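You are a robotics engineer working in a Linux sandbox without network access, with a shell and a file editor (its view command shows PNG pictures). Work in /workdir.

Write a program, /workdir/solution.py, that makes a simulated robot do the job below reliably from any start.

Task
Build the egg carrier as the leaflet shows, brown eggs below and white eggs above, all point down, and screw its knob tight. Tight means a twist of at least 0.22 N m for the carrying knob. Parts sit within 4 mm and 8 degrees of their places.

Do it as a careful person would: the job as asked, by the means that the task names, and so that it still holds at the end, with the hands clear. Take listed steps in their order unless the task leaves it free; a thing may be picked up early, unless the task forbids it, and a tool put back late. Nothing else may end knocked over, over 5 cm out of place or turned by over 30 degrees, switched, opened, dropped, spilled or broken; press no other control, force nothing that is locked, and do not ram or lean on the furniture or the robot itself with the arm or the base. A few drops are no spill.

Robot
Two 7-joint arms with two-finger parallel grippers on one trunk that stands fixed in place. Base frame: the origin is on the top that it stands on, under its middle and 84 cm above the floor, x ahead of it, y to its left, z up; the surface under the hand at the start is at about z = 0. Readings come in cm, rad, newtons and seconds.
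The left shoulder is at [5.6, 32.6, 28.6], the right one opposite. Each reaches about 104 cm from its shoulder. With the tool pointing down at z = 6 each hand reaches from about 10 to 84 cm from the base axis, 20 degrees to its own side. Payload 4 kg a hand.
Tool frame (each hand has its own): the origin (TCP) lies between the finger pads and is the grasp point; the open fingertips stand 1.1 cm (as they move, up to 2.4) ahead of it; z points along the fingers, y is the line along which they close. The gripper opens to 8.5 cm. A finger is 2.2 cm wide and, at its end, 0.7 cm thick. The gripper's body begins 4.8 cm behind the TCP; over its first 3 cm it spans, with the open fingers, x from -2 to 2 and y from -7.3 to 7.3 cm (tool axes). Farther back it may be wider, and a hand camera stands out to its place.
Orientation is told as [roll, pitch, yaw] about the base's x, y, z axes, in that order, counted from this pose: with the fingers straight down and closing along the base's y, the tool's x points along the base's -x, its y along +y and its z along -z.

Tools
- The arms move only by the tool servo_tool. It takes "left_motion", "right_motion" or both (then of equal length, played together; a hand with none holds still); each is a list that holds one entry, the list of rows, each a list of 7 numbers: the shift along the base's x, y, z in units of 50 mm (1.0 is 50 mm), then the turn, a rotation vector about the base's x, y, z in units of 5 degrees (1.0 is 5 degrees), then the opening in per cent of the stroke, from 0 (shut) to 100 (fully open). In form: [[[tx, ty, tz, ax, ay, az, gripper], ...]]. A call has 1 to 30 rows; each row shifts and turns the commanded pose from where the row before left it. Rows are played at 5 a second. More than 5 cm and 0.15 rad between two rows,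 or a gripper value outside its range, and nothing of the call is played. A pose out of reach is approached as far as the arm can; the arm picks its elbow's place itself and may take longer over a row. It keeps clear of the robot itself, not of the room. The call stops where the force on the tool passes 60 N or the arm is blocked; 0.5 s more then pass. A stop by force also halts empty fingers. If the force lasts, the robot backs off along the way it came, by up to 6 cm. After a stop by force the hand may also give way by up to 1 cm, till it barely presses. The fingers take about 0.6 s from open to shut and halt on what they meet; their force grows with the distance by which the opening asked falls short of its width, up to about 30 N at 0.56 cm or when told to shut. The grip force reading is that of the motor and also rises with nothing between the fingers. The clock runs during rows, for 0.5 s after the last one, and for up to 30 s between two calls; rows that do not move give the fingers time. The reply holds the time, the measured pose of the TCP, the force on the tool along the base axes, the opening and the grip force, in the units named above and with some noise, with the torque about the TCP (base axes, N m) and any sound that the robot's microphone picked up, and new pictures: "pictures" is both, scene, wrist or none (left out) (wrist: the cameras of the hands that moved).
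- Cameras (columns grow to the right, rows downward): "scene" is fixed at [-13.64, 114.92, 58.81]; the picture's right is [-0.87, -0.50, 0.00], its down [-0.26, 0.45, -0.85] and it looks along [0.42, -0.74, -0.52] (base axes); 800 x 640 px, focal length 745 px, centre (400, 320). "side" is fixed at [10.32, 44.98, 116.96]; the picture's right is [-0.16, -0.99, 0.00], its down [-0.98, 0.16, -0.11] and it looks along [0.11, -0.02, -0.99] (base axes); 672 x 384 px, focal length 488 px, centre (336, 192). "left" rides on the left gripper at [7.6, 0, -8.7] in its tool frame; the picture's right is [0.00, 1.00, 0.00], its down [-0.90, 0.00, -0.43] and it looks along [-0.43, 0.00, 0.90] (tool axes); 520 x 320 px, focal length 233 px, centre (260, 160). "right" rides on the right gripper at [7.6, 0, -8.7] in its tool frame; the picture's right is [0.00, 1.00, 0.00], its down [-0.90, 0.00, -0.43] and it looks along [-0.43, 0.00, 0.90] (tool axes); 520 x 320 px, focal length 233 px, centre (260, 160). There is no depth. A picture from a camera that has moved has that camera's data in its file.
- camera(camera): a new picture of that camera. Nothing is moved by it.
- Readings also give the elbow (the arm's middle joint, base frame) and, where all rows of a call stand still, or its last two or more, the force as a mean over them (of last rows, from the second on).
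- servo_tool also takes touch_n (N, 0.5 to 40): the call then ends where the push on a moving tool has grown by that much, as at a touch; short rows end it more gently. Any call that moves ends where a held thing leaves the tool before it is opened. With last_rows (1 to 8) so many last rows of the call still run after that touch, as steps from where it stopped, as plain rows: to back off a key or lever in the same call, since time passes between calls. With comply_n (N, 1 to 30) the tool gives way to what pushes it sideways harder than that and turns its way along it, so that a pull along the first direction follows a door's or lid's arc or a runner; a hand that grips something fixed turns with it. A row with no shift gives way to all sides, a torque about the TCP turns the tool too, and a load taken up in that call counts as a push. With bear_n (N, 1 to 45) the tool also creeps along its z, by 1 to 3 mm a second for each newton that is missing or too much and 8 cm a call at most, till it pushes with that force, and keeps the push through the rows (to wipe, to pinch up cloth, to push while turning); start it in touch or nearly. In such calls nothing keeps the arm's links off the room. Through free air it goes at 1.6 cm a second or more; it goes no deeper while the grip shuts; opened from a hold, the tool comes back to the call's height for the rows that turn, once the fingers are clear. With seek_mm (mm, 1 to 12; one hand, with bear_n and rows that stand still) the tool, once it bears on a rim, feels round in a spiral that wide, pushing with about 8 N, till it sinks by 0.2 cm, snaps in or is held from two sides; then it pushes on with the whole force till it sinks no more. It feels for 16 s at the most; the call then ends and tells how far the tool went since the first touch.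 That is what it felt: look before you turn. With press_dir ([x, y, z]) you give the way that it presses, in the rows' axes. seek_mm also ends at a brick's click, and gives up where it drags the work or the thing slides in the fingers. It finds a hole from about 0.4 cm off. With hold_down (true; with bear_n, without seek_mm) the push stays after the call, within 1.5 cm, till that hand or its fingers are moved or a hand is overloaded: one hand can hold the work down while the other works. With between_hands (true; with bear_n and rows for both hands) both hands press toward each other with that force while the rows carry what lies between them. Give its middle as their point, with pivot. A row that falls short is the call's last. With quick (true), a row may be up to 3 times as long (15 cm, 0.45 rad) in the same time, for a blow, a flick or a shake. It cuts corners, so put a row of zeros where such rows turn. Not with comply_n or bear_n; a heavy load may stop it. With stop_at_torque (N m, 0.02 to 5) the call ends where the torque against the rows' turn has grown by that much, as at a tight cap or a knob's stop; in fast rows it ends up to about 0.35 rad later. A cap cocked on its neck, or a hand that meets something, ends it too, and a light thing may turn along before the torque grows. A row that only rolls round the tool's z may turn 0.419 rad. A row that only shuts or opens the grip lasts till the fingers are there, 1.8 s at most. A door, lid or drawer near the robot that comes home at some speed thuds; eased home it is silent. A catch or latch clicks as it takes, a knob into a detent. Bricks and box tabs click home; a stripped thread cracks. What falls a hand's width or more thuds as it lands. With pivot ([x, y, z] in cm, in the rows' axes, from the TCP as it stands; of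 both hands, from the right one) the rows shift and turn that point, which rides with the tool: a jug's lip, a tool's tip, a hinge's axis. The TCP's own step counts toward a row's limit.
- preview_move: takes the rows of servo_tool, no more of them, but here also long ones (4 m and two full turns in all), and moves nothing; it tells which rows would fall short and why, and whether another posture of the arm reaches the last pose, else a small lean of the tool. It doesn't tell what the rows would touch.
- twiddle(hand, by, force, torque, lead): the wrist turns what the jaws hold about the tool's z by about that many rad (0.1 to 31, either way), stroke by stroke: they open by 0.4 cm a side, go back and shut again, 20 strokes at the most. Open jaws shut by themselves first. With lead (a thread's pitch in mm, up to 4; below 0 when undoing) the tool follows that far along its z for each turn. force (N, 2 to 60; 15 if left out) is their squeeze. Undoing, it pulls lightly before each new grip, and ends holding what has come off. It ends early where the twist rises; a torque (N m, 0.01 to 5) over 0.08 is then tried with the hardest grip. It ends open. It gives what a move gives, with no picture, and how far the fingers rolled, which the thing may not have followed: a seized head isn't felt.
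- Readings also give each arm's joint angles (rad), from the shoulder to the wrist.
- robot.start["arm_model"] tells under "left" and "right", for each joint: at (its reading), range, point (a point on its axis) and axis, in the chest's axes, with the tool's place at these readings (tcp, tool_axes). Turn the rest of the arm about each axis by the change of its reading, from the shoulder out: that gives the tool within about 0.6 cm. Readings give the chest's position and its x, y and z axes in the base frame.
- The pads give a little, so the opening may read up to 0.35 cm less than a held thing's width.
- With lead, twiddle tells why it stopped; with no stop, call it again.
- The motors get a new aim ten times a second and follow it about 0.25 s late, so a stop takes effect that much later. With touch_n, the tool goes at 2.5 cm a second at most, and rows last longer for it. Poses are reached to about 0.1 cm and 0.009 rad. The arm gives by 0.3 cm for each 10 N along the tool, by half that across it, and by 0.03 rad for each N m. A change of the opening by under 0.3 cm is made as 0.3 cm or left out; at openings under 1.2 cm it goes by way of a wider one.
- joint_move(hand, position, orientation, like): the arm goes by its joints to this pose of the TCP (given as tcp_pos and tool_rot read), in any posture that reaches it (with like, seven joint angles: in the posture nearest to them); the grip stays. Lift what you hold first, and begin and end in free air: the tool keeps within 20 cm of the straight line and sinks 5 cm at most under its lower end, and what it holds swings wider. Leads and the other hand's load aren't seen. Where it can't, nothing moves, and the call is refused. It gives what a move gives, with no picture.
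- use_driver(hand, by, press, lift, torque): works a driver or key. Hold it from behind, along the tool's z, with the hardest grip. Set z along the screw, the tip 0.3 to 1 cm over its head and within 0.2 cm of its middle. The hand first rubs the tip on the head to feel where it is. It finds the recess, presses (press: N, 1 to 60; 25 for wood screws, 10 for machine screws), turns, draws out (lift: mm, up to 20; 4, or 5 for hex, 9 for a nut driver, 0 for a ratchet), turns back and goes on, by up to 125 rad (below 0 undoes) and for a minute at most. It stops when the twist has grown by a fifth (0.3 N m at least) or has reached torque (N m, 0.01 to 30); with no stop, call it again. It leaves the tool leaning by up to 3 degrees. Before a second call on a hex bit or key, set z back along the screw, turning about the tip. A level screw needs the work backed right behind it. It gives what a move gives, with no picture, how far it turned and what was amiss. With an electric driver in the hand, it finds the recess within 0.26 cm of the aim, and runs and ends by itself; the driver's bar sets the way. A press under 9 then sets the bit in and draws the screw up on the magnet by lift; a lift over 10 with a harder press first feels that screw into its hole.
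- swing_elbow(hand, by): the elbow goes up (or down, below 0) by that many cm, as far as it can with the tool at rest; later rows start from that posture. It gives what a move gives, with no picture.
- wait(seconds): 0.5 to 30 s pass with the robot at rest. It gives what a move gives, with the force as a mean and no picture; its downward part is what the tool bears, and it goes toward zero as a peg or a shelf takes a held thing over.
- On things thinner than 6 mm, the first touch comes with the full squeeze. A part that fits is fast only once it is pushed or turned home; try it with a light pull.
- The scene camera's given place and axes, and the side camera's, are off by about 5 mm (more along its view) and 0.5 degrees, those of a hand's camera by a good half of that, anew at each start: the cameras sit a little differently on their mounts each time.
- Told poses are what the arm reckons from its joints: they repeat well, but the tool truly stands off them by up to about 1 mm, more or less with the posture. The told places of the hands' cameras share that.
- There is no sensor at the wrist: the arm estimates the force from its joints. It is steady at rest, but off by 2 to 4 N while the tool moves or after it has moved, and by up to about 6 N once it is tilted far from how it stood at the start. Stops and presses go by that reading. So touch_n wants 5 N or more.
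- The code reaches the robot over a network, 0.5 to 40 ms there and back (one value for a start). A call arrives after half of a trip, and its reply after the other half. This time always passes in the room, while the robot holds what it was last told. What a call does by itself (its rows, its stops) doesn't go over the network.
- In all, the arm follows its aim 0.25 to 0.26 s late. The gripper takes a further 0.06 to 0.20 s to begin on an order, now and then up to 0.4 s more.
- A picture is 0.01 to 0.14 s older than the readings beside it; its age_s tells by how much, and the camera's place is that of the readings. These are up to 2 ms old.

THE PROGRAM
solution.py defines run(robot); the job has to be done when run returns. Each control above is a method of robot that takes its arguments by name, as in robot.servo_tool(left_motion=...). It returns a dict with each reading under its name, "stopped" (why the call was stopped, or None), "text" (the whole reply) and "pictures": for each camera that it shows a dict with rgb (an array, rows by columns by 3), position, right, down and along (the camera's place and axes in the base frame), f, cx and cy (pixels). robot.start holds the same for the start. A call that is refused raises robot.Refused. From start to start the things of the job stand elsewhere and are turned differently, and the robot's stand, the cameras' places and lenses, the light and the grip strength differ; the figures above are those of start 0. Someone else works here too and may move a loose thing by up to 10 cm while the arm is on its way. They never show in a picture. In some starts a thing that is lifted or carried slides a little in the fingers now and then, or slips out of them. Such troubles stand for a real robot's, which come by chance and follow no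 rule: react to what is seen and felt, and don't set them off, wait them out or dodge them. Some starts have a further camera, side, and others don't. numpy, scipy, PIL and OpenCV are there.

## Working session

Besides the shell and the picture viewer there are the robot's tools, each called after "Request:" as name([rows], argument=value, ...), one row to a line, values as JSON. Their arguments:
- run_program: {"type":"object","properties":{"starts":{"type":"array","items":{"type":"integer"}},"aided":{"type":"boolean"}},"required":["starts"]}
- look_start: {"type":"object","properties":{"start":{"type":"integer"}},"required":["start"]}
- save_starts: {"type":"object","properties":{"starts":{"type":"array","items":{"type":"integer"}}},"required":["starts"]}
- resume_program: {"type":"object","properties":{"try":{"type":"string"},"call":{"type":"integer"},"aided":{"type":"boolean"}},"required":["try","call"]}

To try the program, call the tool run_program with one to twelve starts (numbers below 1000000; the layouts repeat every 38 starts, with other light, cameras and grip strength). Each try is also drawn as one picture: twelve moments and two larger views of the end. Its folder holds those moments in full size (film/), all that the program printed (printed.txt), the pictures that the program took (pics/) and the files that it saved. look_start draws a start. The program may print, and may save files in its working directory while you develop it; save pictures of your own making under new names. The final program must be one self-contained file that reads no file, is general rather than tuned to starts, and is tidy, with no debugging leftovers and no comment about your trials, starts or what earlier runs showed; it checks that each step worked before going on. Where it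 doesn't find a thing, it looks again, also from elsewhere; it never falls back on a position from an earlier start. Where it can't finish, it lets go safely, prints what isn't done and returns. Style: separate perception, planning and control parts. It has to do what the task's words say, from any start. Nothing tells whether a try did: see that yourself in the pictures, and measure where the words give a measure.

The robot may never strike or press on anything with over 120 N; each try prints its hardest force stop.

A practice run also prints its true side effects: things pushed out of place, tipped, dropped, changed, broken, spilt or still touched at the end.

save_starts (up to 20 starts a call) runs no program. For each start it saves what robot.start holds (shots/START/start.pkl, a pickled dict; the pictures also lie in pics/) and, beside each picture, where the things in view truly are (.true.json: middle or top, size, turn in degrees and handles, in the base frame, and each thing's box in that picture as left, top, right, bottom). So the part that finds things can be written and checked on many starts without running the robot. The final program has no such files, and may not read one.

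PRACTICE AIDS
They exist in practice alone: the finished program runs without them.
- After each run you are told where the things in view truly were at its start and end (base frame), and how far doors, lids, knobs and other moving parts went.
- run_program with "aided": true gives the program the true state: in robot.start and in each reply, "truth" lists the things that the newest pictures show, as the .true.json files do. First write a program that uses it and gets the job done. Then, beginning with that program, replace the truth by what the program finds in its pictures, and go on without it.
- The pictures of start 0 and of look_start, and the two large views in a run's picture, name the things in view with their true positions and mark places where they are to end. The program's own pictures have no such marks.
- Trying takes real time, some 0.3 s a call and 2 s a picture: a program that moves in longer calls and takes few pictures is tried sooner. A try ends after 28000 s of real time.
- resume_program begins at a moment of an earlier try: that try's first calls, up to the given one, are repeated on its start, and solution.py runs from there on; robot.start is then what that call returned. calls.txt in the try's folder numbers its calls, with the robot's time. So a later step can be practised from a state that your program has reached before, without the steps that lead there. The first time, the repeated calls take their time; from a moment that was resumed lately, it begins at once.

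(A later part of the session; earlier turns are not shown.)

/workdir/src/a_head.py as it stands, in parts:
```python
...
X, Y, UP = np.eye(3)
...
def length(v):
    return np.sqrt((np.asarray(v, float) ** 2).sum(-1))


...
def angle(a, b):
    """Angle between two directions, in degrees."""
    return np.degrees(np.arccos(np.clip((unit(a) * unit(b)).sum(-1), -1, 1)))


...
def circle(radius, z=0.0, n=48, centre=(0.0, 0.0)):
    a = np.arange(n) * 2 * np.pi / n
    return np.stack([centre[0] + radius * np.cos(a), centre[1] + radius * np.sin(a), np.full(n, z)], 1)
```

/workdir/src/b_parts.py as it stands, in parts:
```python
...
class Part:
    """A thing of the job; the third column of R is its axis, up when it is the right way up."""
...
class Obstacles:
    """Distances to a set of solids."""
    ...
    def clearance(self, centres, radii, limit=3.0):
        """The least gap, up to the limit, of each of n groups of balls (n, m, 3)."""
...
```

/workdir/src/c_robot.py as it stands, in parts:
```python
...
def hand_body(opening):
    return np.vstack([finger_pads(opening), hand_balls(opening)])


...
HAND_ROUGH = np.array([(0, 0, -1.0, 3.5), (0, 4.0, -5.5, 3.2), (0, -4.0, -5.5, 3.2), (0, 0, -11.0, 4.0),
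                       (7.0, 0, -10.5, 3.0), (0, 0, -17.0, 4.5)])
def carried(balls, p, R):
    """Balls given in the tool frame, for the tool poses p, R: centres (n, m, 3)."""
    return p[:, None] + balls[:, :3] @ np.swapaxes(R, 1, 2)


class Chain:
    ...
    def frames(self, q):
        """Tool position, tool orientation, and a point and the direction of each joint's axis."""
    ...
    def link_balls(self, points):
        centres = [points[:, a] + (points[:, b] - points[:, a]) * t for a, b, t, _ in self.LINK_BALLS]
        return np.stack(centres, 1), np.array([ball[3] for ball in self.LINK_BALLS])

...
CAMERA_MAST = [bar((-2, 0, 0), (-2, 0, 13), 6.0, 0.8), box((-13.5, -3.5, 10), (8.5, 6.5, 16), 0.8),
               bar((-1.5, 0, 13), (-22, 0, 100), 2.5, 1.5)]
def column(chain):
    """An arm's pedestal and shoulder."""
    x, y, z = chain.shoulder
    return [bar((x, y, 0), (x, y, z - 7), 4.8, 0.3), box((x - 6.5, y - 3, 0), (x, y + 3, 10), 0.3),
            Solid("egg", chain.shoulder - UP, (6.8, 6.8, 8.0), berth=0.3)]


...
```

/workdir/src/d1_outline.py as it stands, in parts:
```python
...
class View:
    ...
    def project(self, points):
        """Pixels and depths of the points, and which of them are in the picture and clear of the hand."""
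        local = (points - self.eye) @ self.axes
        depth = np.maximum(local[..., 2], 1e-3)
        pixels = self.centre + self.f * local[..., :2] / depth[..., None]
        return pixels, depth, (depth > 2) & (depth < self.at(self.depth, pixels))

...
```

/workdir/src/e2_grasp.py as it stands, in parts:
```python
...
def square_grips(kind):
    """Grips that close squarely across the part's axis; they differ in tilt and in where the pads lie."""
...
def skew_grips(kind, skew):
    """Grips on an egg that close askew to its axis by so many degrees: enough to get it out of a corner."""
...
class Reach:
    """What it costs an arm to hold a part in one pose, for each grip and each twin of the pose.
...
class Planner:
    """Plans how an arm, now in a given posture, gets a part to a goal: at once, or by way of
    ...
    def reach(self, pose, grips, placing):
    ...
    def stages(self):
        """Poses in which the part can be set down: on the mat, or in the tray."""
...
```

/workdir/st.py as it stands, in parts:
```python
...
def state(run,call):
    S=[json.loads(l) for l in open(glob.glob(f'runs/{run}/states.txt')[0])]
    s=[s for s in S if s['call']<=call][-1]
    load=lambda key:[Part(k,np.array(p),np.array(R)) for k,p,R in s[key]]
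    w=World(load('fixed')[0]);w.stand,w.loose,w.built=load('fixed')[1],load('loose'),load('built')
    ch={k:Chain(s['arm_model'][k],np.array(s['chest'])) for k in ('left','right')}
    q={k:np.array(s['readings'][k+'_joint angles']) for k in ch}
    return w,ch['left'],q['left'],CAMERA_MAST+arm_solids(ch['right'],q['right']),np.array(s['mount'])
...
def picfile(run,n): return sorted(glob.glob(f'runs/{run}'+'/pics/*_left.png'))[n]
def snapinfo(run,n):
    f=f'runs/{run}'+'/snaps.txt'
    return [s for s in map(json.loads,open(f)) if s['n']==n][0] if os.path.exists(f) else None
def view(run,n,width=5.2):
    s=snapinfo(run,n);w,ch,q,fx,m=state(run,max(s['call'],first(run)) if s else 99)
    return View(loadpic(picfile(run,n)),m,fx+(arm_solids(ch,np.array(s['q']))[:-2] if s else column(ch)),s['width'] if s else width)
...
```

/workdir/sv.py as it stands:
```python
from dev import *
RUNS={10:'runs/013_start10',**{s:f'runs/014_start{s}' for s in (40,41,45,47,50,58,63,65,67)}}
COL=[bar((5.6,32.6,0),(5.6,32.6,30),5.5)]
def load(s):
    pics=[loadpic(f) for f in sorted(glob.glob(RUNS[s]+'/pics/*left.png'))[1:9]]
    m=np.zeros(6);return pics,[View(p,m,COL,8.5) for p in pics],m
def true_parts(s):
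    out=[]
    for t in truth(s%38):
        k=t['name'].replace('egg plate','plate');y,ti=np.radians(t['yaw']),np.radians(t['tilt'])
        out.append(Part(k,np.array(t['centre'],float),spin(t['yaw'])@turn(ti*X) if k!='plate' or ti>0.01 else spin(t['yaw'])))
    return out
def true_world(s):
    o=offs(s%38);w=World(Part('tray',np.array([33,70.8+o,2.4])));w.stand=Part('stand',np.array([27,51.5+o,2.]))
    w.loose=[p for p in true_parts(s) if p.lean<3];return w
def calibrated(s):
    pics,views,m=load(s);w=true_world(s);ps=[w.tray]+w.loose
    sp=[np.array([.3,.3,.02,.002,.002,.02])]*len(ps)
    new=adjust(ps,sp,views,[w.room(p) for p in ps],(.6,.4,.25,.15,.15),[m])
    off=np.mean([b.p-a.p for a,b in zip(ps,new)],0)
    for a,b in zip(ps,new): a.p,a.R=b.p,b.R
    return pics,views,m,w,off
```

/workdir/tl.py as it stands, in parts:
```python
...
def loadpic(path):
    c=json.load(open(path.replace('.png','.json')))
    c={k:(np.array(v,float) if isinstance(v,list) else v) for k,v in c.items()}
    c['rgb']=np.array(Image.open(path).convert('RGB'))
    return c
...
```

```bash
cd /workdir; cat >> t19.py <<'E'
print('ACCEPTED')
F=[]
for f in glob.glob('runs/017*/moves.txt'):
    w=true_world(29) if '29' in f else w0
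    for m in map(json.loads,open(f)):
        if m['text'][:3]=='REF':continue
        a,b=np.array(m['a']),np.array(m['b'])
        L=np.linspace(a,b,40);P,R,pts,_=ch.frames(L)
        c,r=ch.link_balls(pts);hand=carried(HAND_ROUGH,P,R)
        upper=(length(hand[:,:,None]-c[:,None,:5])-HAND_ROUGH[:,3:]-r[:5]).min()
        hb=hand_body(5);H=carried(hb,P,R)
        g=lambda S:(Obstacles(S).clearance(H,hb[:,3],20.).min(),Obstacles(S).clearance(c[:,5:],r[5:],20.).min())
        F.append((upper,*g(column(ch)),*g(CAMERA_MAST),*g(w.kitchen.walls),-b[3],-angle(R[:,:,2],-UP).max()))
print('upper colH colL mastH mastL wallH wallL -q4 -lean');print(np.percentile(F,[0,2,5,10,25,50],axis=0))
for run,call,h,a,b,w,fx in rows:
    L=np.linspace(a,b,40);P,R,pts,_=ch.frames(L);le=angle(R[:,:,2],-UP);print(run,call,h,a,b,le[[0,-1]].round(),le.max().round())
E
python t19.py | sed -n '/ACCEPTED/,$p'; grep -E "blocked" runs/015_start0/log.txt | cut -c1-200 | head -3;  grep -E "blocked" runs/015_start0/log.txt | cut -d' ' -f1 | tr -d '[' | while read n; do grep "^$n " runs/015_start0/calls.txt; done
```

```text
ACCEPTED
upper colH colL mastH mastL wallH wallL -q4 -lean
[[  2.83   2.5   14.23   1.96   2.73  -1.45  -1.44  -2.47 -85.32]
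 [  5.32   3.7   14.87   2.38   5.87   1.95   1.32  -2.43 -63.62]
 [  6.75   5.38  15.33   3.49   7.42   2.19   1.82  -2.4  -61.28]
 [  8.97   7.53  15.57   6.43   8.39   2.45   2.11  -2.36 -55.74]
 [ 12.53  10.24  17.43  10.55  12.83   3.3    2.67  -2.28 -50.42]
 [ 15.79  14.77  20.    20.    20.     5.07   4.16  -2.14 -37.87]]
016_start0 47 2 [-1.19  0.37 -1.87  1.91  0.56  1.49  1.66] [ 0.64  0.49 -0.52  1.96  0.48  1.76 -1.81] [14. 57.] 57.0
016_start10 85 2 [ 0.27  0.41 -1.25  2.19  0.65  0.82 -1.69] [ 1.54  0.61  0.53  2.13  0.14  1.35 -2.34] [ 7. 56.] 56.0
016_start12 83 2 [-1.31  0.66 -1.48  2.4  -0.03  0.92  1.04] [-1.84 -1.19 -1.53  2.26 -0.45  1.14 -1.43] [41. 45.] 45.0
016_start12 83 1 [-1.31  0.66 -1.48  2.4  -0.03  0.92  1.04] [-1.57 -0.27 -1.5   2.33 -0.24  1.03 -0.19] [41. 11.] 41.0
016_start12 84 0 [-1.44  0.19 -1.48  2.37 -0.14  0.97  0.44] [-1.57 -0.27 -1.5   2.33 -0.24  1.03 -0.19] [21. 11.] 21.0
016_start12 134 2 [-2.1   0.09 -0.96  1.82 -0.06  1.32 -1.24] [-1.46  0.74 -2.32  1.98  0.47  1.81 -0.57] [8. 7.] 20.0
016_start12 209 2 [-1.88 -0.99 -1.39  2.36 -0.52  1.06  1.92] [-1.37  0.02 -1.03  2.34 -0.73  1.05  0.76] [30. 37.] 37.0
016_start2 94 2 [-1.71 -1.26 -1.45  2.12 -0.22  1.48 -0.95] [-1.17  0.91 -1.24  2.3   0.19  0.89  1.86] [58. 45.] 58.0
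016_start2 95 1 [-1.41 -0.14 -1.35  2.21  0.02  1.19  0.4 ] [-1.17  0.91 -1.24  2.3   0.19  0.89  1.86] [16. 45.] 45.0
016_start2 95 0 [-1.41 -0.14 -1.35  2.21  0.02  1.19  0.4 ] [-1.29  0.39 -1.29  2.26  0.11  1.04  1.13] [16. 22.] 22.0
016_start2 272 2 [ 1.7  -1.23  1.29  2.41  0.76  0.79  0.61] [ 1.49 -0.01 -0.04  2.12  0.33  1.53 -2.16] [45. 34.] 45.0
016_start20 237 2 [ 0.98  0.85 -0.56  1.57  0.5   1.53 -0.05] [ 0.05 -0.76  0.51  2.07 -1.01  1.24 -0.16] [37. 82.] 82.0
016_start29 183 2 [-1.49 -0.72 -1.29  1.93 -0.19  1.81  1.16] [ 0.84  0.31 -0.01  1.71 -0.41  1.94  0.45] [34. 52.] 52.0
016_start29 229 2 [-0.77  0.97 -1.12  2.29  0.1   0.81  0.67] [-0.96  1.57 -1.23  2.12 -0.14  1.07  0.96] [51. 97.] 97.0
016_start29 230 1 [-0.87  1.27 -1.18  2.2  -0.01  0.95  0.81] [-0.96  1.57 -1.23  2.12 -0.14  1.07  0.96] [73. 97.] 97.0
016_start29 294 2 [ 1.53  0.43  0.6   2.14  1.23 -0.09  1.42] [ 1.44  0.71  0.66  1.62 -0.5   1.    0.09] [39.  1.] 41.0
016_start29 326 2 [ 0.87  0.53  0.35  2.21  1.6  -1.06 -0.17] [0.77 0.2  0.   2.27 0.53 0.43 0.49] [53. 21.] 53.0
016_start29 360 2 [ 2.19 -1.23  1.51  2.43  0.96  0.44 -2.21] [ 1.81 -0.11  1.37  2.27  0.57  1.03 -0.59] [54. 22.] 54.0
016_start3 323 2 [-2.25  1.63 -1.9   0.41  0.47  1.    1.13] [-1.17  1.21 -0.97  1.15  0.48  1.87  2.57] [85. 46.] 85.0
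016_start3 361 2 [-1.89 -0.68 -1.27  2.21 -0.36  0.91 -1.19] [-2.27  0.47 -0.87  1.54 -0.18  1.24 -1.61] [25. 30.] 30.0
016_start3 466 2 [-1.77 -1.09 -1.46  2.21 -1.43  1.12 -2.21] [-1.67 -0.11 -1.11  2.27  0.35  0.74 -0.06] [22. 23.] 23.0
017_start0/ 0 2 [ 1.41 -0.73  1.59  2.33  1.74  1.4  -2.15] [ 0.8   0.65  1.08  2.43  1.06  1.39 -0.06] [ 49. 100.] 100.0
017_start0/ 0 2 [ 1.24 -0.37  1.97  1.95  1.29  1.34  0.29] [1.53 0.82 1.66 2.43 1.06 1.21 0.72] [ 50. 102.] 102.0
[66 p18 t213 c41]     arm [ 25.14 -11.55   8.92] [-10.55  -9.49  -2.62] F [-1.2, -0.5, 1.0] T [ 0.06 -0.13  0.05] w 3.48 | stopped (left hand): the arm was blocked (forearm on something outside); the 
[82 p21 t247 c45]     arm [32.33 50.47 31.66] [0.61 0.06 0.97] F [0.4, -0.8, 2.0] T [ 0.11 -0.04  0.09] w 1.89 | stopped (left hand): the arm was blocked; the commanded pose is now the measured one | 
[99 p24 t290 c47]     arm [22.85 11.6  13.94] [-10.02   4.14  -2.32] F [2.3, -0.3, 0.8] T [0.12 0.17 0.02] w 2.73 | stopped (left hand): the arm was blocked (forearm on something outside); the command
66 212.7 s joint_move
82 247.1 s joint_move
99 289.9 s joint_move
102 294.9 s joint_move
114 323.1 s joint_move
115 324.1 s joint_move
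131 372.3 s joint_move
132 373.3 s joint_move
144 395.3 s joint_move
145 396.2 s joint_move
161 446.3 s joint_move
163 449.3 s joint_move
165 454.2 s joint_move
176 475.6 s joint_move
177 476.6 s joint_move
192 530.7 s joint_move
196 539.3 s joint_move
206 557.5 s joint_move
207 558.5 s joint_move
482 1142.4 s joint_move
635 1450.5 s servo_tool
```

```bash
cd /workdir; for s in 2 20 29; do echo "--- $s"; tac runs/016_start$s/log.txt | sed '/== PLACE/q' | tac | cut -c1-230 | head -14; done; echo; grep -n "PLACE brown" runs/016_start12/log.txt | head -20; grep -E "options|take |LOST|no grasp|no way" runs/016_start12/log.txt | sed -n '12,60p' | cut -c1-200
```

```text
--- 2
[363 p87 t750 c77] == PLACE white egg [31.49 24.06 12.5 ]
[371 p89 t773 c78]   examined white egg [59.18 43.01  2.36] lean 113.5 (err [-0.12  0.01  0.06] true 114) was [59.13 42.94  2.32] 113.41 presence 0.83 misfit 0.27
[371 p89 t773 c81]   options [inf inf inf inf]
[371 p89 t773 c81]   take white egg [59.18 43.01  2.36] lean 113.5 (err [-0.12  0.01  0.06] true 114) 0 to goal
--- 20
[334 p87 t683 c72] == PLACE white egg [31.59 48.91 12.51]
[342 p90 t705 c73]   examined white egg [54.96 67.53  2.32] lean 112.1 (err [-0.04  0.13  0.02] true 113) was [54.97 67.52  2.31] 113.0 presence 0.81 misfit 0.21
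[342 p90 t705 c76]   options [inf]
[342 p90 t705 c76]   take white egg [54.96 67.53  2.32] lean 112.1 (err [-0.04  0.13  0.02] true 113) 0 to goal
--- 29
[554 p142 t1215 c133] == PLACE white egg [26.83 26.2  12.51]
[563 p145 t1241 c134]   examined white egg [56.65 54.27  2.26] lean 110.6 (err [-0.15 -0.13 -0.04] true 110) was [56.65 54.29  2.35] 112.28 presence 0.88 misfit 0.18
[563 p145 t1241 c137]   options [inf inf inf inf]
[563 p145 t1241 c137]   take white egg [56.65 54.27  2.26] lean 110.6 (err [-0.15 -0.13 -0.04] true 110) 0 to goal

55:[74 p20 t199 c39] == PLACE brown egg [22.25 38.81  6.06]
68:[93 p24 t238 c41] == PLACE brown egg [31.41 44.14  6.06]
78:[110 p28 t264 c43] == PLACE brown egg [26.81 46.76  6.06]
89:[126 p32 t285 c44] == PLACE brown egg [26.84 36.16  6.06]
103:[148 p37 t318 c46] == PLACE brown egg [22.25 44.11  6.06]
114:[166 p41 t349 c47] == PLACE brown egg [31.43 38.81  6.06]
131:[193 p49 t403 c52] == PLACE brown egg [22.22 38.86  6.06]
142:[225 p58 t482 c57] == PLACE brown egg [22.22 38.86  6.06]
154:[247 p63 t539 c64] == PLACE brown egg [22.22 38.86  6.06]
161:[265 p70 t584 c70] == PLACE brown egg [22.22 38.86  6.06]
174:[297 p78 t643 c76] == PLACE brown egg [22.22 38.86  6.06]
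188:[332 p87 t738 c83] == PLACE brown egg [22.21 38.88  6.06]
197:[357 p93 t815 c88] == PLACE brown egg [22.21 38.88  6.06]
211:[388 p101 t898 c94] == PLACE brown egg [22.21 38.88  6.06]
221:[414 p108 t964 c99] == PLACE brown egg [22.21 38.88  6.06]
235:[444 p116 t1048 c105] == PLACE brown egg [22.21 38.88  6.06]
[110 p28 t264 c43]   options [3.44]
[110 p28 t264 c43]   take brown egg [23.89 60.74  4.66] lean 0.0 (err [-0.11 -0.06  0.06] true 0) 4 to goal
[126 p32 t285 c45]   options [4.04]
[126 p32 t285 c45]   take brown egg [29.87 60.75  4.65] lean 0.0 (err [-0.13 -0.05  0.05] true 0) 4 to goal
[134 p34 t298 c45]     refused 2 [-2.1   0.09 -0.96  1.82 -0.06  1.32 -1.24] [-1.46  0.74 -2.32  1.98  0.47  1.81 -0.57] it found no way there; nothing moved
[148 p37 t318 c46]   options [4.7]
[148 p37 t318 c46]   take brown egg [23.89 66.75  4.64] lean 0.0 (err [-0.11 -0.05  0.04] true 0) 4 to goal
[166 p41 t349 c48]   options [5.53]
[166 p41 t349 c48]   take brown egg [29.9  66.75  4.63] lean 0.0 (err [-0.1  -0.05  0.03] true 0) 4 to goal
[201 p52 t430 c56]   options [17.93 18.   18.01 19.87]
[201 p52 t430 c56]   take brown egg [22.27 38.92  6.16] lean 0.0 (err [-0.13  0.02  0.16] true 3) 4 to brown egg [23.9  54.76  4.74] lean 0.0
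[209 p54 t450 c57]     refused 2 [-1.88 -0.99 -1.39  2.36 -0.52  1.06  1.92] [-1.37  0.02 -1.03  2.34 -0.73  1.05  0.76] it found no way there; nothing moved
[225 p58 t482 c61]   options [9.28]
[225 p58 t482 c61]   take brown egg [23.84 54.75  4.64] lean 0.1 (err [-0.16 -0.05  0.04] true 2) 4 to goal
[233 p60 t499 c61]   no grasp at target 0
[233 p60 t499 c61]   no grasp at target 0
[241 p60 t524 c62]   LOST [39.33  2.12 15.14]
[256 p66 t559 c68]   options [18.77 21.93 23.54 23.69]
[256 p66 t559 c68]   take brown egg [43.53  0.21  3.66] lean 114.2 (err [-0.07  0.11 -0.04] true 113) 2 to brown egg [39.4   1.94  3.52] lean 80.0
[259 p67 t568 c68]   LOST [43.53  0.21  3.66]
[274 p73 t603 c75]   options [16.66 16.92 17.67 18.05]
[274 p73 t603 c75]   take brown egg [38.99  5.4   3.46] lean 74.2 (err [-0.11  0.1  -0.04] true 75) 4 to brown egg [39.4   1.94  3.52] lean 80.0
[284 p75 t627 c76]   no way 2 [ 1.16  0.62  0.64  1.73 -0.44  1.07  0.52] [ 1.41  0.71  0.67  1.69 -0.08  0.93  1.31]
[305 p81 t659 c80]   options [11.95]
[305 p81 t659 c80]   take brown egg [39.02  1.78  3.42] lean 84.2 (err [-0.18  0.08 -0.08] true 85) 1 to goal
[319 p84 t696 c81]   no grasp at target 0
[319 p84 t696 c81]   no grasp at target 0
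[326 p84 t713 c81]   LOST [39.02  1.65 15.12]
[342 p90 t776 c87]   options [21.51 21.97 23.55 24.46]
[342 p90 t776 c87]   take brown egg [42.36  3.43  3.7 ] lean 116.4 (err [-0.14  0.13  0.  ] true 114) 3 to brown egg [39.4   1.94  3.52] lean 80.0
[366 p96 t836 c92]   options [10.77]
[366 p96 t836 c92]   take brown egg [39.08  2.04  3.51] lean 81.7 (err [-0.22  0.04  0.01] true 84) 2 to goal
[375 p98 t858 c92]   no grasp at target 0
[375 p98 t858 c92]   no grasp at target 0
[382 p98 t881 c93]   LOST [38.88  1.11 14.87]
[395 p104 t922 c99]   options [18.03 18.44 19.25 20.07]
[395 p104 t922 c99]   take brown egg [37.17 -2.65  3.68] lean 113.8 (err [-0.13  0.05 -0.02] true 114) 4 to brown egg [39.4   1.94  3.52] lean 80.0
[423 p111 t984 c103]   options [11.46]
[423 p111 t984 c103]   take brown egg [39.35  2.07  3.42] lean 84.2 (err [-0.15  0.07 -0.08] true 85) 1 to goal
[431 p113 t1005 c104]   no grasp at target 0
[431 p113 t1005 c104]   no grasp at target 0
[438 p113 t1027 c104]   LOST [38.82  1.07 14.87]
[452 p119 t1080 c109]   options [18.52 19.44 20.9  22.6 ]
[452 p119 t1080 c109]   take brown egg [37.44 -2.58  3.75] lean 116.3 (err [-0.16  0.12  0.05] true 114) 4 to brown egg [39.4   1.94  3.52] lean 80.0
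```

```bash
cd /workdir; cat > t20.py <<'E'
from st import *
for run,call,p in (('016_start2',363,0),('016_start20',334,0),('016_start29',554,0)):
    w,ch,q,fx,m=state(run,call)
    part=[p for p in w.loose if p.kind=='white egg'][0]
    print(run,part.p-w.kitchen.origin,part.axis,len(w.built))
    pl=Planner(w,ch,q,fx,part)
    old=Reach._rate_arm
    def ra(self,space,now):
        a=np.isfinite(self.costs).any(1);old(self,space,now);b=np.isfinite(self.costs).any(1)
        print('  hand ok',a.sum(),'arm ok',b.sum(),'best',self.costs.min().round(1),[ (self.R[t,s][:,2].round(1).tolist()) for t,s in np.transpose(np.nonzero(a))[::4]][:6])
    Reach._rate_arm=ra
    for skew in (0,22,45,68,90):
        pl.reach(part,skew_grips(part.kind,skew) if skew else square_grips(part.kind),False)
    Reach._rate_arm=old
E
python t20.py
```

```text
016_start2 [32.25 21.46  2.32] [-0.58 -0.71 -0.4 ] 15
  hand ok 0 arm ok 0 best inf []
  hand ok 1 arm ok 0 best inf [[0.0, -0.4, -0.9]]
  hand ok 3 arm ok 0 best inf [[0.1, -0.3, -0.9]]
  hand ok 10 arm ok 8 best 4.7 [[0.3, -0.3, -0.9], [0.5, -0.5, -0.7], [0.5, -0.5, -0.7]]
  hand ok 0 arm ok 0 best inf []
016_start20 [27.97 15.89  2.31] [ 0.74  0.54 -0.39] 15
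  hand ok 0 arm ok 0 best inf []
  hand ok 0 arm ok 0 best inf []
  hand ok 0 arm ok 0 best inf []
  hand ok 0 arm ok 0 best inf []
  hand ok 0 arm ok 0 best inf []
016_start29 [29.78 22.75  2.35] [ 0.34 -0.86 -0.38] 15
  hand ok 18 arm ok 2 best 4.7 [[0.3, -0.5, -0.8], [0.3, -0.3, -0.9], [0.1, -0.2, -1.0], [0.3, -0.3, -0.9], [0.0, -0.5, -0.8]]
  hand ok 15 arm ok 5 best 4.2 [[0.2, -0.0, -1.0], [0.5, -0.4, -0.8], [0.6, -0.5, -0.6], [0.1, -0.1, -1.0]]
  hand ok 15 arm ok 5 best 3.6 [[-0.2, -0.4, -0.9], [0.4, -0.2, -0.9], [0.7, -0.2, -0.7], [-0.2, -0.3, -0.9]]
  hand ok 1 arm ok 1 best 6.5 [[0.6, 0.1, -0.7]]
  hand ok 0 arm ok 0 best inf []
```

```bash
cd /workdir; python - <<'E'
from st import *
ims=[]
for run,n in (('016_start2',88),('016_start20',88),('016_start20',89),('016_start29',144)):
    ims.append(cv2.resize(loadpic(picfile(run,n))['rgb'],None,fx=1.4,fy=1.4))
from PIL import Image
Image.fromarray(np.vstack([np.hstack(ims[:2]),np.hstack(ims[2:])])).save('view/a.png')
E
```

```text
(no output)
```

View /workdir/view/a.png

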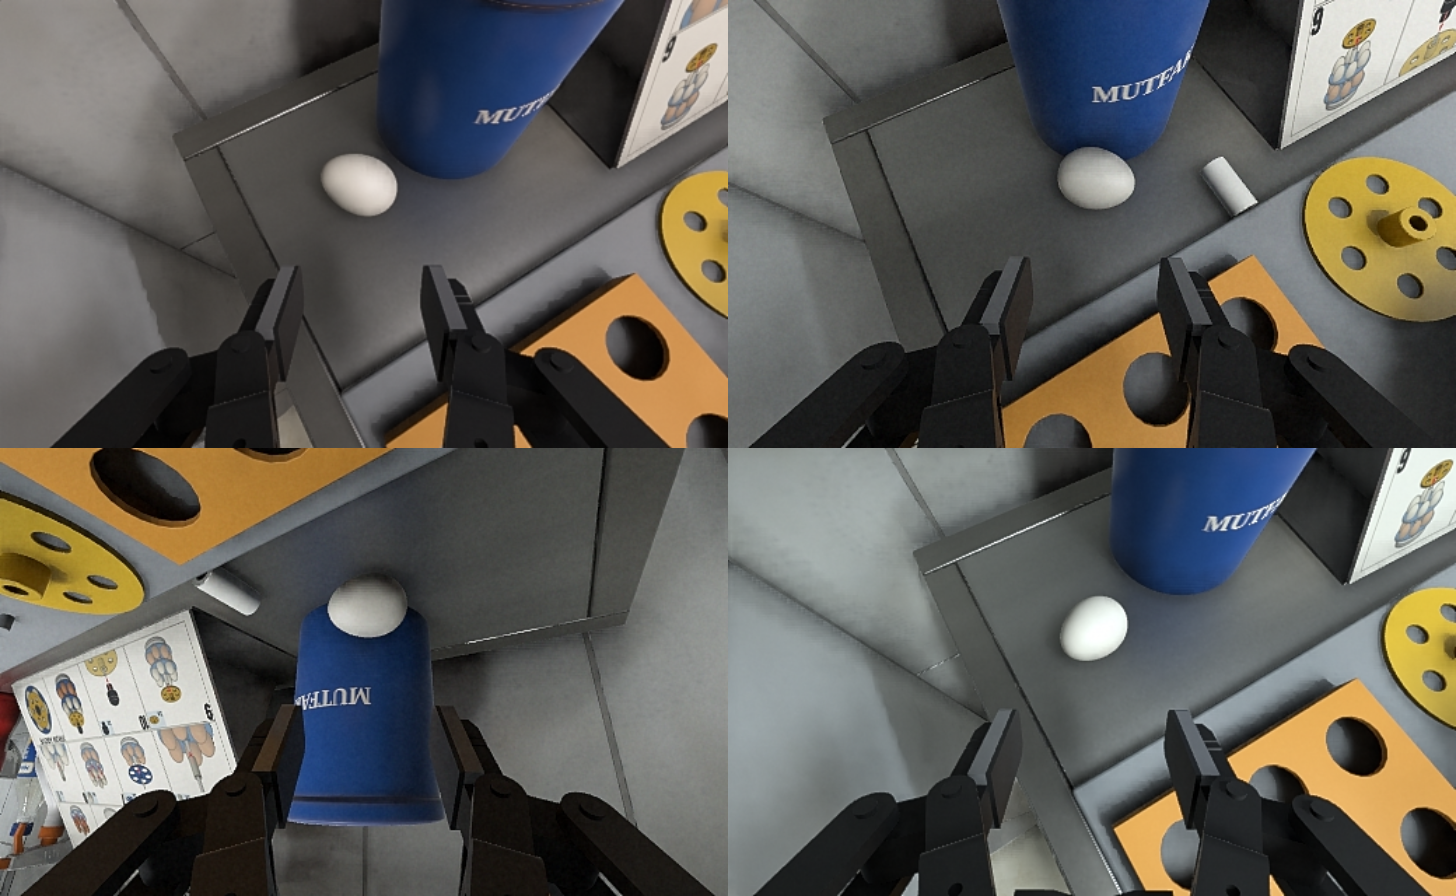

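```bash
cd /workdir; cat > t20.py <<'E'
from st import *
for run,call,gp in (('016_start2',363,[31.49,24.06,12.5]),('016_start20',334,[31.59,48.91,12.51]),('016_start29',554,[26.83,26.2,12.51])):
    w,ch,q,fx,m=state(run,call)
    part=[p for p in w.loose if p.kind=='white egg'][0]
    pl=Planner(w,ch,q,fx,part);goal=Part(part.kind,np.array(gp));grips=square_grips(part.kind)
    r=pl.reach(goal,grips,True);final=r.cost
    print(run,'final',final.min(),'tilts',np.arange(-180,180,7.5)[np.isfinite(final).any(1)])
    for s in pl.stages():
        c=pl.reach(s,grips,False).cost;print('  ',s.p,round(s.lean),c.min().round(1),(c+final).min().round(1),np.arange(-180,180,7.5)[np.isfinite(c).any(1)][[0,-1]] if np.isfinite(c.min()) else '')
E
python t20.py
cat > t21.py <<'E'
from st import *
from PIL import Image
ims=[]
for run,n in (('016_start2',88),('016_start20',88),('016_start20',89),('016_start29',144)):
    v=view(run,n);w=state(run,snapinfo(run,n)['call'])[0];im=cv2.resize(loadpic(picfile(run,n))['rgb'],None,fx=2,fy=2)
    for r,z,col in ((5,0.5,(255,0,0)),(5.5,4,(255,255,0)),(5.5,8,(0,255,0)),(5.5,12,(0,255,255)),(6.0,16,(255,0,255))):
        px=v.project(w.kitchen.origin+circle(r,z,90,(34.3,11.8)))[0]
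        for u in px: cv2.circle(im,tuple(int(x) for x in u*2+1),1,col,-1)
    ims.append(im[:,200:1000])
Image.fromarray(np.vstack([np.hstack(ims[:2]),np.hstack(ims[2:])])).save('view/a.png')
E
python t21.py
```

```text
016_start2 final 2.7797713469893175 tilts [-22.5 -15.   -7.5   0.    7.5  15.   22.5]
   [33.38 -3.02  3.52] 80 1.2 inf [-135.   127.5]
   [33.38 -3.02  3.52] 80 1.3 7.4 [-142.5  127.5]
   [33.38 -3.02  3.52] 80 1.2 inf [-120.  120.]
   [33.38 -3.02  3.52] 80 1.2 inf [-82.5  82.5]
   [33.38 -3.02  3.52] 80 1.3 7.9 [-142.5  127.5]
   [33.38 -3.02  3.52] 80 1.2 inf [-120.  120.]
   [23.88 40.78  4.6 ] 0 1.8 6.0 [-60.  60.]
   [23.88 46.78  4.59] 0 1.7 5.1 [-60.  60.]
   [29.88 46.78  4.58] 0 1.5 4.8 [-60.  60.]
016_start20 final 2.648373594620437 tilts [-22.5 -15.   -7.5   0.    7.5  15.   22.5]
   [39.5   3.13  3.52] 80 1.5 inf [-135.   127.5]
   [39.5   3.13  3.52] 80 1.7 inf [-135.  135.]
   [39.5   3.13  3.52] 80 1.5 inf [-112.5   90. ]
   [39.5   3.13  3.52] 80 1.5 inf [-67.5  75. ]
   [39.5   3.13  3.52] 80 1.7 8.2 [-120.  120.]
   [39.5   3.13  3.52] 80 1.7 inf [-127.5  127.5]
   [24.   70.91  4.57] 0 1.1 4.1 [-60.  60.]
   [23.99 76.91  4.55] 0 1.2 4.1 [-60.  60.]
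   [29.99 76.93  4.54] 0 1.2 4.1 [-60.  60.]
016_start29 final 2.8793541489244676 tilts [-15.   -7.5   0.    7.5  15. ]
   [27.38 -6.46  3.52] 80 1.9 inf [-142.5  135. ]
   [27.38 -6.46  3.52] 80 1.7 inf [-127.5  127.5]
   [27.38 -6.46  3.52] 80 1.9 inf [-120.  120.]
   [27.38 -6.46  3.52] 80 1.7 inf [-120.  120.]
   [27.38 -6.46  3.52] 80 1.5 inf [-142.5  127.5]
   [27.38 -6.46  3.52] 80 1.8 inf [-112.5  112.5]
   [23.88 50.82  4.61] 0 1.9 5.1 [-60.  60.]
   [23.87 56.82  4.61] 0 1.6 4.8 [-60.  60.]
   [29.87 56.83  4.59] 0 1.6 4.8 [-60.  60.]
```

View /workdir/view/a.png

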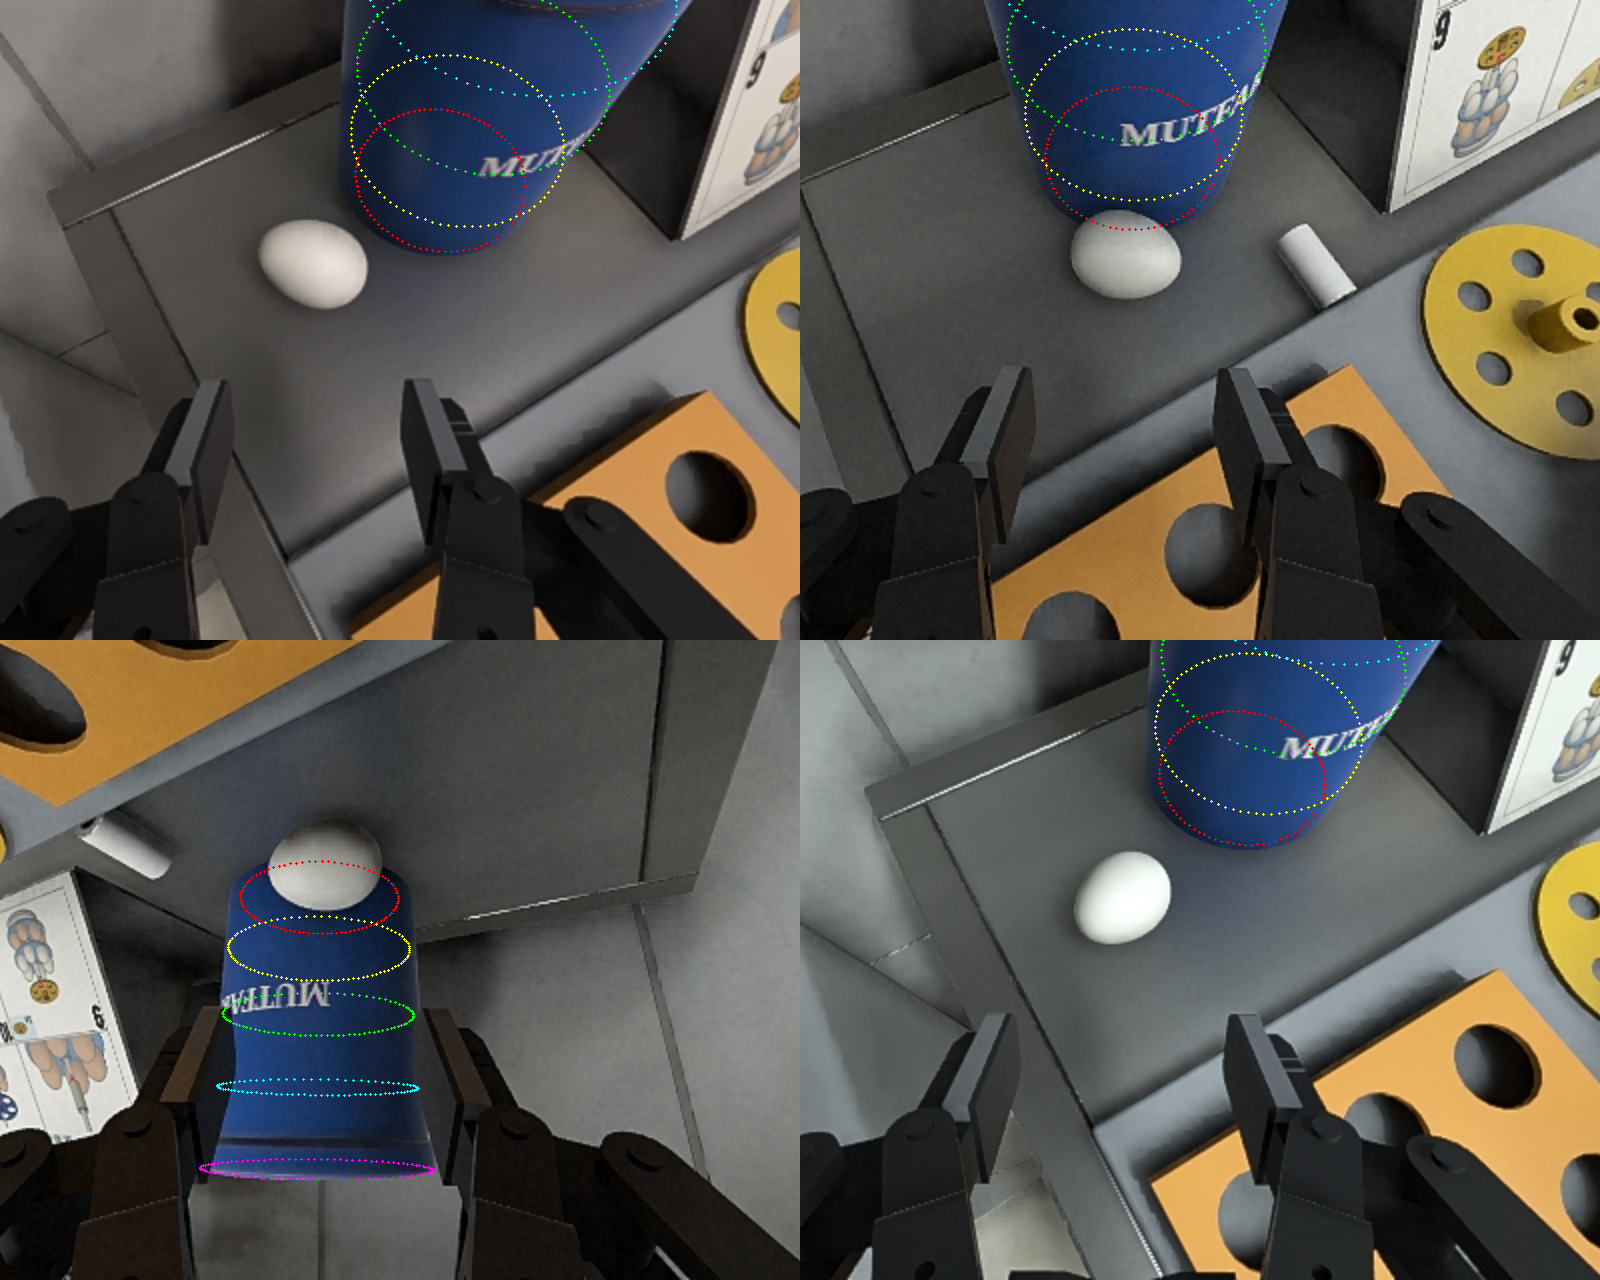

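```bash
cd /workdir; python - <<'E'
import json,numpy as np
np.set_printoptions(precision=1,suppress=True)
for s in map(json.loads,open('runs/016_start10/snaps.txt')):
    if 12<s['n']<26: print(s['n'],s['call'],np.array(s['p']),[t[1:3] for t in s['truth'] if t[0]=='brown egg' and t[1][1]<25],[t[1] for t in s['truth'] if 'short' in t[0]])
E
sed -n '50,70p' runs/016_start10/calls.txt | tr '\n' ';'; echo; sed -n '124,135p' runs/016_start12/log.txt | cut -c1-220; grep -h -A7 "on post.*" runs/016_start{2,20,26,29,3,12}/log.txt | grep -E "built .* egg.* [34]$" | sed -E 's/.*lean ([0-9.]+) \(err (.*) true ([0-9]+)\) off (.*) presence (.*)/\1 true \3 off \4 \5/' | sort -n -r | head -24
```

```text
13 37 [20.6  8.4 11.8] [[[33.7, 21.7, 3.5], 77]] [[15.9, 16.7, 1.0]]
14 39 [19.9 18.9 12.2] [[[33.7, 21.7, 3.5], 77]] [[15.9, 16.7, 1.0]]
15 41 [20.5 16.6 12.2] [[[33.7, 21.7, 3.5], 77]] [[15.9, 16.7, 1.0]]
16 43 [19.9 14.3 12.2] [[[33.7, 21.7, 3.5], 77]] [[15.9, 16.7, 1.0]]
17 46 [16.9 16.6 11.5] [[[33.7, 21.7, 3.5], 77]] [[15.9, 16.7, 1.0]]
18 49 [16.7 16.6  2.9] [[[33.7, 21.7, 3.5], 77]] [[15.9, 16.7, 1.0]]
19 55 [34.6 10.7 11.4] [[[33.7, 21.7, 3.5], 77]] [[35.1, 11.5, 9.5]]
20 62 [34.2 12.9 14.5] [[[33.7, 21.7, 3.5], 77]] [[35.1, 11.7, 2.4]]
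21 64 [34.2 10.1 14.4] [[[33.7, 21.7, 3.5], 77]] [[35.1, 11.7, 2.4]]
22 66 [33.4 11.4 14.4] [[[33.7, 21.7, 3.5], 77]] [[35.1, 11.7, 2.4]]
23 69 [34.2 10.2 10.9] [[[33.7, 21.7, 3.5], 77]] [[35.1, 11.7, 2.4]]
24 72 [31.6  9.5 25.5] [[[33.7, 21.7, 3.5], 77]] [[35.1, 11.7, 2.4]]
25 74 [28.4  7.7 24.5] [[[33.7, 21.7, 3.5], 77]] [[35.1, 11.7, 2.4]]
50 141.8 s servo_tool;51 143.5 s servo_tool;52 145.1 s joint_move;53 147.4 s joint_move;54 149.0 s joint_move;55 149.0 s camera;56 149.8 s servo_tool;57 153.9 s servo_tool;58 154.8 s servo_tool;59 156.3 s servo_tool;60 158.0 s joint_move;61 161.3 s joint_move;62 161.3 s camera;63 171.7 s joint_move;64 171.7 s camera;65 175.0 s joint_move;66 175.0 s camera;67 182.6 s joint_move;68 192.9 s joint_move;69 192.9 s camera;70 195.4 s joint_move;
[193 p49 t403 c52]   on post plate [26.91 41.43  5.61] lean 1.0 yaw 29.4 (err [-0.09 -0.07 -0.09] true 0 yaw 29.0) misfits [0.27 0.81 0.82]
[193 p49 t403 c52]   built brown egg [22.32 38.84  6.08] lean 7.0 (err [-0.08 -0.06  0.08] true 3) off [ 0.1  -0.01  0.02] presence 0.78 4
[193 p49 t403 c52]   built brown egg [31.55 44.02  6.06] lean 2.9 (err [-0.15 -0.08  0.06] true 1) off [ 0.09 -0.04  0.  ] presence 0.86 4
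[193 p49 t403 c52]   built brown egg [26.98 46.74  6.17] lean 3.3 (err [-0.12 -0.06  0.07] true 2) off [ 0.08 -0.02  0.11] presence 0.94 4
[193 p49 t403 c52]   built brown egg [26.86 36.11  5.99] lean 4.7 (err [-0.14 -0.09 -0.01] true 2) off [ 0.08 -0.05 -0.07] presence 0.77 4
[193 p49 t403 c52]   built brown egg [22.36 44.12  6.12] lean 5.2 (err [-0.14 -0.08  0.12] true 5) off [ 0.08 -0.04  0.06] presence 0.92 4
[193 p49 t403 c52]   built brown egg [31.47 38.7   6.06] lean 5.3 (err [-0.13 -0.1  -0.04] true 1) off [ 0.07 -0.06  0.  ] presence 0.79 4
[193 p49 t403 c52] == PLACE brown egg [22.22 38.86  6.06]
[201 p52 t430 c53]   examined brown egg [22.27 38.92  6.16] lean 0.0 (err [-0.13  0.02  0.16] true 3) was [22.32 38.84  6.08] 7.01 presence 0.81 misfit 0.21
[201 p52 t430 c56]   options [17.93 18.   18.01 19.87]
[201 p52 t430 c56]   take brown egg [22.27 38.92  6.16] lean 0.0 (err [-0.13  0.02  0.16] true 3) 4 to brown egg [23.9  54.76  4.74] lean 0.0
[204 p53 t442 c56]   locate brown egg [22.31 38.87  6.06] lean 0.0 (err [-0.09 -0.03  0.06] true 3) moved [ 0.04 -0.05 -0.1 ] presence 0.72
7.0 true 3 off [ 0.1  -0.01  0.02] 0.78 4
5.5 true 4 off [ 0.01 -0.08 -0.02] 0.9 4
5.3 true 1 off [ 0.07 -0.06  0.  ] 0.79 4
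5.2 true 5 off [ 0.08 -0.04  0.06] 0.92 4
4.9 true 3 off [-0.02 -0.02 -0.05] 0.81 4
4.9 true 3 off [ 0.03 -0.02 -0.05] 0.74 4
4.9 true 1 off [ 0.04 -0.02 -0.04] 0.8 4
4.7 true 2 off [ 0.08 -0.05 -0.07] 0.77 4
4.4 true 2 off [ 0.03 -0.04  0.  ] 0.81 4
4.3 true 4 off [ 0.02  0.09 -0.08] 0.86 4
4.1 true 2 off [ 0.08  0.   -0.09] 0.87 4
4.0 true 2 off [ 0.03  0.06 -0.04] 0.88 4
4.0 true 2 off [ 0.02 -0.09 -0.1 ] 0.79 4
4.0 true 1 off [ 0.01 -0.09 -0.06] 0.77 4
3.9 true 2 off [0.04 0.   0.01] 0.82 4
3.5 true 1 off [ 0.02 -0.04 -0.03] 0.94 4
3.4 true 3 off [ 0.07 -0.09 -0.08] 0.88 4
3.4 true 2 off [ 0.05 -0.02 -0.05] 0.77 4
3.3 true 2 off [ 0.08 -0.02  0.11] 0.94 4
3.3 true 1 off [ 0.03 -0.03 -0.08] 0.82 4
3.1 true 1 off [-0.01 -0.03 -0.02] 0.68 4
3.0 true 1 off [ 0.03 -0.09 -0.07] 0.8 4
2.9 true 1 off [ 0.09 -0.04  0.  ] 0.86 4
2.8 true 3 off [ 0.05  0.04 -0.08] 0.91 4
```

```bash
cd /workdir; grep -B1 -A12 "examined white" runs/016_start3/log.txt | cut -c1-200 | head -60
```

```text
[279 p70 t557 c65] == PLACE white egg [31.58 68.78 12.5 ]
[287 p73 t581 c66]   examined white egg [35.96 96.56  4.62] lean 0.1 (err [-0.04 -0.04  0.02] true 0) was [36.03 96.64  4.52] 12.57 presence 0.9 misfit 0.18
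[287 p73 t581 c67]   options [3.03]
[287 p73 t581 c67]   take white egg [35.96 96.56  4.62] lean 0.1 (err [-0.04 -0.04  0.02] true 0) 4 to goal
[291 p74 t589 c67]   locate white egg [35.99 96.61  4.56] lean 0.0 (err [-0.01  0.01 -0.04] true 0) moved [ 0.04  0.05 -0.05] presence 0.82
[294 p75 t594 c67]   locate white egg [36.01 96.63  4.57] lean 0.0 (err [ 0.01  0.03 -0.03] true 0) moved [0.01 0.02 0.01] presence 0.78
[295 p75 t595 c67]   gripped 4.25 tool lean 22.63 q [-1.58  1.14 -0.96  1.29  1.19  0.84  2.51]
[300 p76 t602 c67]   in hand white egg [31.56 68.67 19.62] lean 1.6 (err [-0.04 -0.13  0.02] true 0) slid [ 0.06  0.02 -0.12] [-1.33 -1.    0.  ] presence 0.68 misfit 0.29
[300 p76 t602 c67]   on post plate [26.98 71.45 12.05] lean 2.8 yaw 30.2 (err [-0.02 -0.05 -0.05] true 2 yaw 30.0) misfits [0.22 0.78 0.22]
[300 p76 t602 c67]   hover tool lean 21.66 q [-1.67  0.71 -1.46  1.97  1.18  1.26  1.34]
[305 p77 t610 c67]   built white egg [31.65 68.71 12.58] lean 2.9 (err [ 0.05 -0.19  0.08] true 2) off [ 0.07 -0.08  0.08] presence 0.93 1
[305 p77 t610 c67] == PLACE white egg [26.97 76.73 12.5 ]
[314 p80 t640 c68]   examined white egg [53.77 95.73  2.17] lean 93.0 (err [-0.03 -0.07 -0.03] true 93) was [53.78 95.73  2.17] 95.41 presence 0.89 misfit 0.19
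[314 p80 t640 c72]   options [21.4  21.88 22.61 25.6 ]
[314 p80 t640 c72]   take white egg [53.77 95.73  2.17] lean 93.0 (err [-0.03 -0.07 -0.03] true 93) 2 to white egg [34.98 57.43  3.52] lean 80.0
[317 p81 t652 c72]   locate white egg [53.8  95.71  2.16] lean 92.9 (err [-0.   -0.09 -0.04] true 93) moved [ 0.03 -0.01 -0.01] presence 0.68
[320 p82 t658 c72]   locate white egg [53.8  95.71  2.15] lean 92.5 (err [-0.   -0.09 -0.05] true 93) moved [ 0.   -0.   -0.01] presence 0.74
[321 p82 t658 c72]   gripped 4.92 tool lean 28.11 q [-1.37  1.43 -1.23  0.9   1.2   0.91  0.18]
[323 p82 t665 c73]     refused 2 [-2.25  1.63 -1.9   0.41  0.47  1.    1.13] [-1.17  1.21 -0.97  1.15  0.48  1.87  2.57] it found no way there; nothing moved
[327 p83 t672 c73]   in hand white egg [34.88 57.16 10.49] lean 87.5 (err [-0.12 -0.14 -0.11] true 79) slid [ 0.07 -0.1   0.25] [-0.5  -7.49  3.2 ] presence 0.88 misfit 0.19
[327 p83 t672 c73]   no grasp at target 0
[327 p83 t672 c73]   no grasp at target 0
[330 p83 t680 c74]     arm [34.36 57.64  7.79] [ 0.03 -0.05  4.35] F [1.8, -0.4, 1.2] T [ 0.4   0.27 -0.04] w 4.92 | stopped in row 14 (left hand): the force on the tool changed by as much as was aske
[331 p83 t682 c74]     arm [34.3  57.53  6.94] [-0.03 -0.16  3.5 ] F [2.0, -3.8, 1.2] T [0.61 0.48 0.17] w 4.92 | stopped in row 4 (left hand): the force on the tool changed by as much as was asked; t
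[332 p83 t683 c74]     arm [34.21 57.53  6.67] [-0.12 -0.16  3.23] F [1.8, -4.2, 2.4] T [0.73 0.53 0.25] w 4.92 | stopped in row 3 (left hand): the force on the tool changed by as much as was asked; t
--
[343 p86 t709 c75] == PLACE white egg [26.97 76.73 12.5 ]
[351 p89 t734 c76]   examined white egg [34.38 57.06  3.45] lean 84.2 (err [-0.02 -0.14 -0.05] true 85) was [34.39 57.04  3.47] 86.15 presence 0.91 misfit 0.17
[351 p89 t734 c76]   options [6.33]
[351 p89 t734 c76]   take white egg [34.38 57.06  3.45] lean 84.2 (err [-0.02 -0.14 -0.05] true 85) 4 to goal
[354 p90 t740 c76]   locate white egg [34.39 57.02  3.51] lean 82.9 (err [-0.01 -0.18  0.01] true 85) moved [ 0.02 -0.03  0.06] presence 0.82
[357 p91 t745 c77]   locate white egg [34.4  57.03  3.51] lean 82.8 (err [-0.   -0.17  0.01] true 85) moved [ 0.    0.01 -0.  ] presence 0.76
[358 p91 t746 c77]   gripped 4.25 tool lean 52.88 q [-2.39 -1.45 -1.86  2.08 -0.72  0.62 -1.16]
[361 p91 t752 c77]     refused 2 [-1.89 -0.68 -1.27  2.21 -0.36  0.91 -1.19] [-2.27  0.47 -0.87  1.54 -0.18  1.24 -1.61] it found no way there; nothing moved
[365 p92 t758 c77]   in hand white egg [27.09 76.63 19.29] lean 0.4 (err [ 0.09 -0.07 -0.01] true 2) slid [ 0.02 -0.05  0.21] [ 0.13  0.38 -0.01] presence 0.66 misfit 0.33
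[365 p92 t758 c77]   on post plate [27.02 71.54 12.08] lean 0.5 yaw 28.8 (err [ 0.02 -0.06 -0.02] true 0 yaw 29.0) misfits [0.28 0.8  0.8 ]
[365 p92 t758 c77]   hover tool lean 30.32 q [-1.93  0.57 -0.7   1.72 -0.2   0.86 -1.68]
[368 p92 t764 c77]   turned 1.23 got 1.23
[371 p93 t766 c77]   built white egg [26.87 76.77 12.54] lean 4.4 (err [-0.03 -0.03  0.14] true 4) off [-0.12  0.04  0.04] presence 0.88 1
[371 p93 t766 c77] == PLACE white egg [26.99 66.13 12.5 ]
[379 p96 t788 c78]   examined white egg [36.03 90.53  4.66] lean 3.3 (err [ 0.03 -0.07  0.06] true 0) was [36.07 90.75  4.69] 15.54 presence 0.9 misfit 0.25
[379 p96 t788 c78]   options [3.6]
[379 p96 t788 c78]   take white egg [36.03 90.53  4.66] lean 3.3 (err [ 0.03 -0.07  0.06] true 0) 4 to goal
[381 p97 t791 c78]   locate white egg [36.01 90.48  4.57] lean 0.1 (err [ 0.01 -0.12 -0.03] true 0) moved [-0.02 -0.05 -0.09] presence 0.82
[384 p98 t796 c78]   locate white egg [35.98 90.5   4.58] lean 0.1 (err [-0.02 -0.1  -0.02] true 0) moved [-0.03  0.02  0.01] presence 0.79
[385 p98 t797 c78]   gripped 4.25 tool lean 14.9 q [-0.99  1.05  0.55  1.06 -0.79  1.22  1.87]
[390 p99 t806 c79]   in hand white egg [26.98 66.06 19.48] lean 5.1 (err [-0.02 -0.04 -0.02] true 0) slid [-0.03  0.06  0.01] [-4.8  -1.43 -0.03] presence 0.8 misfit 0.18
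[390 p99 t806 c79]   on post plate [27.06 71.51 12.11] lean 0.6 yaw 31.1 (err [ 0.06 -0.09  0.01] true 0 yaw 31.0) misfits [0.33 0.86 0.79]
[393 p100 t808 c79]   in hand white egg [27.08 66.11 19.52] lean 2.9 (err [-0.02 -0.09 -0.08] true 5) slid [-0.05 -0.    0.02] [ 2.82 -0.18  0.  ] presence 0.84 misfit 0.14
[393 p100 t808 c79]   on post plate [27.   71.47 12.09] lean 0.8 yaw 31.0 (err [-0.   -0.13 -0.01] true 0 yaw 31.0) misfits [0.34 0.82 0.82]
[393 p100 t808 c79]   hover tool lean 16.49 q [-1.22  0.24  0.02  1.96 -0.37  0.88  1.19]
[396 p100 t814 c79]   turned -1.04 got -1.04
[399 p101 t816 c79]   built white egg [27.08 66.16 12.42] lean 5.4 (err [-0.02 -0.14 -0.08] true 2) off [ 0.09  0.03 -0.08] presence 0.81 1
```

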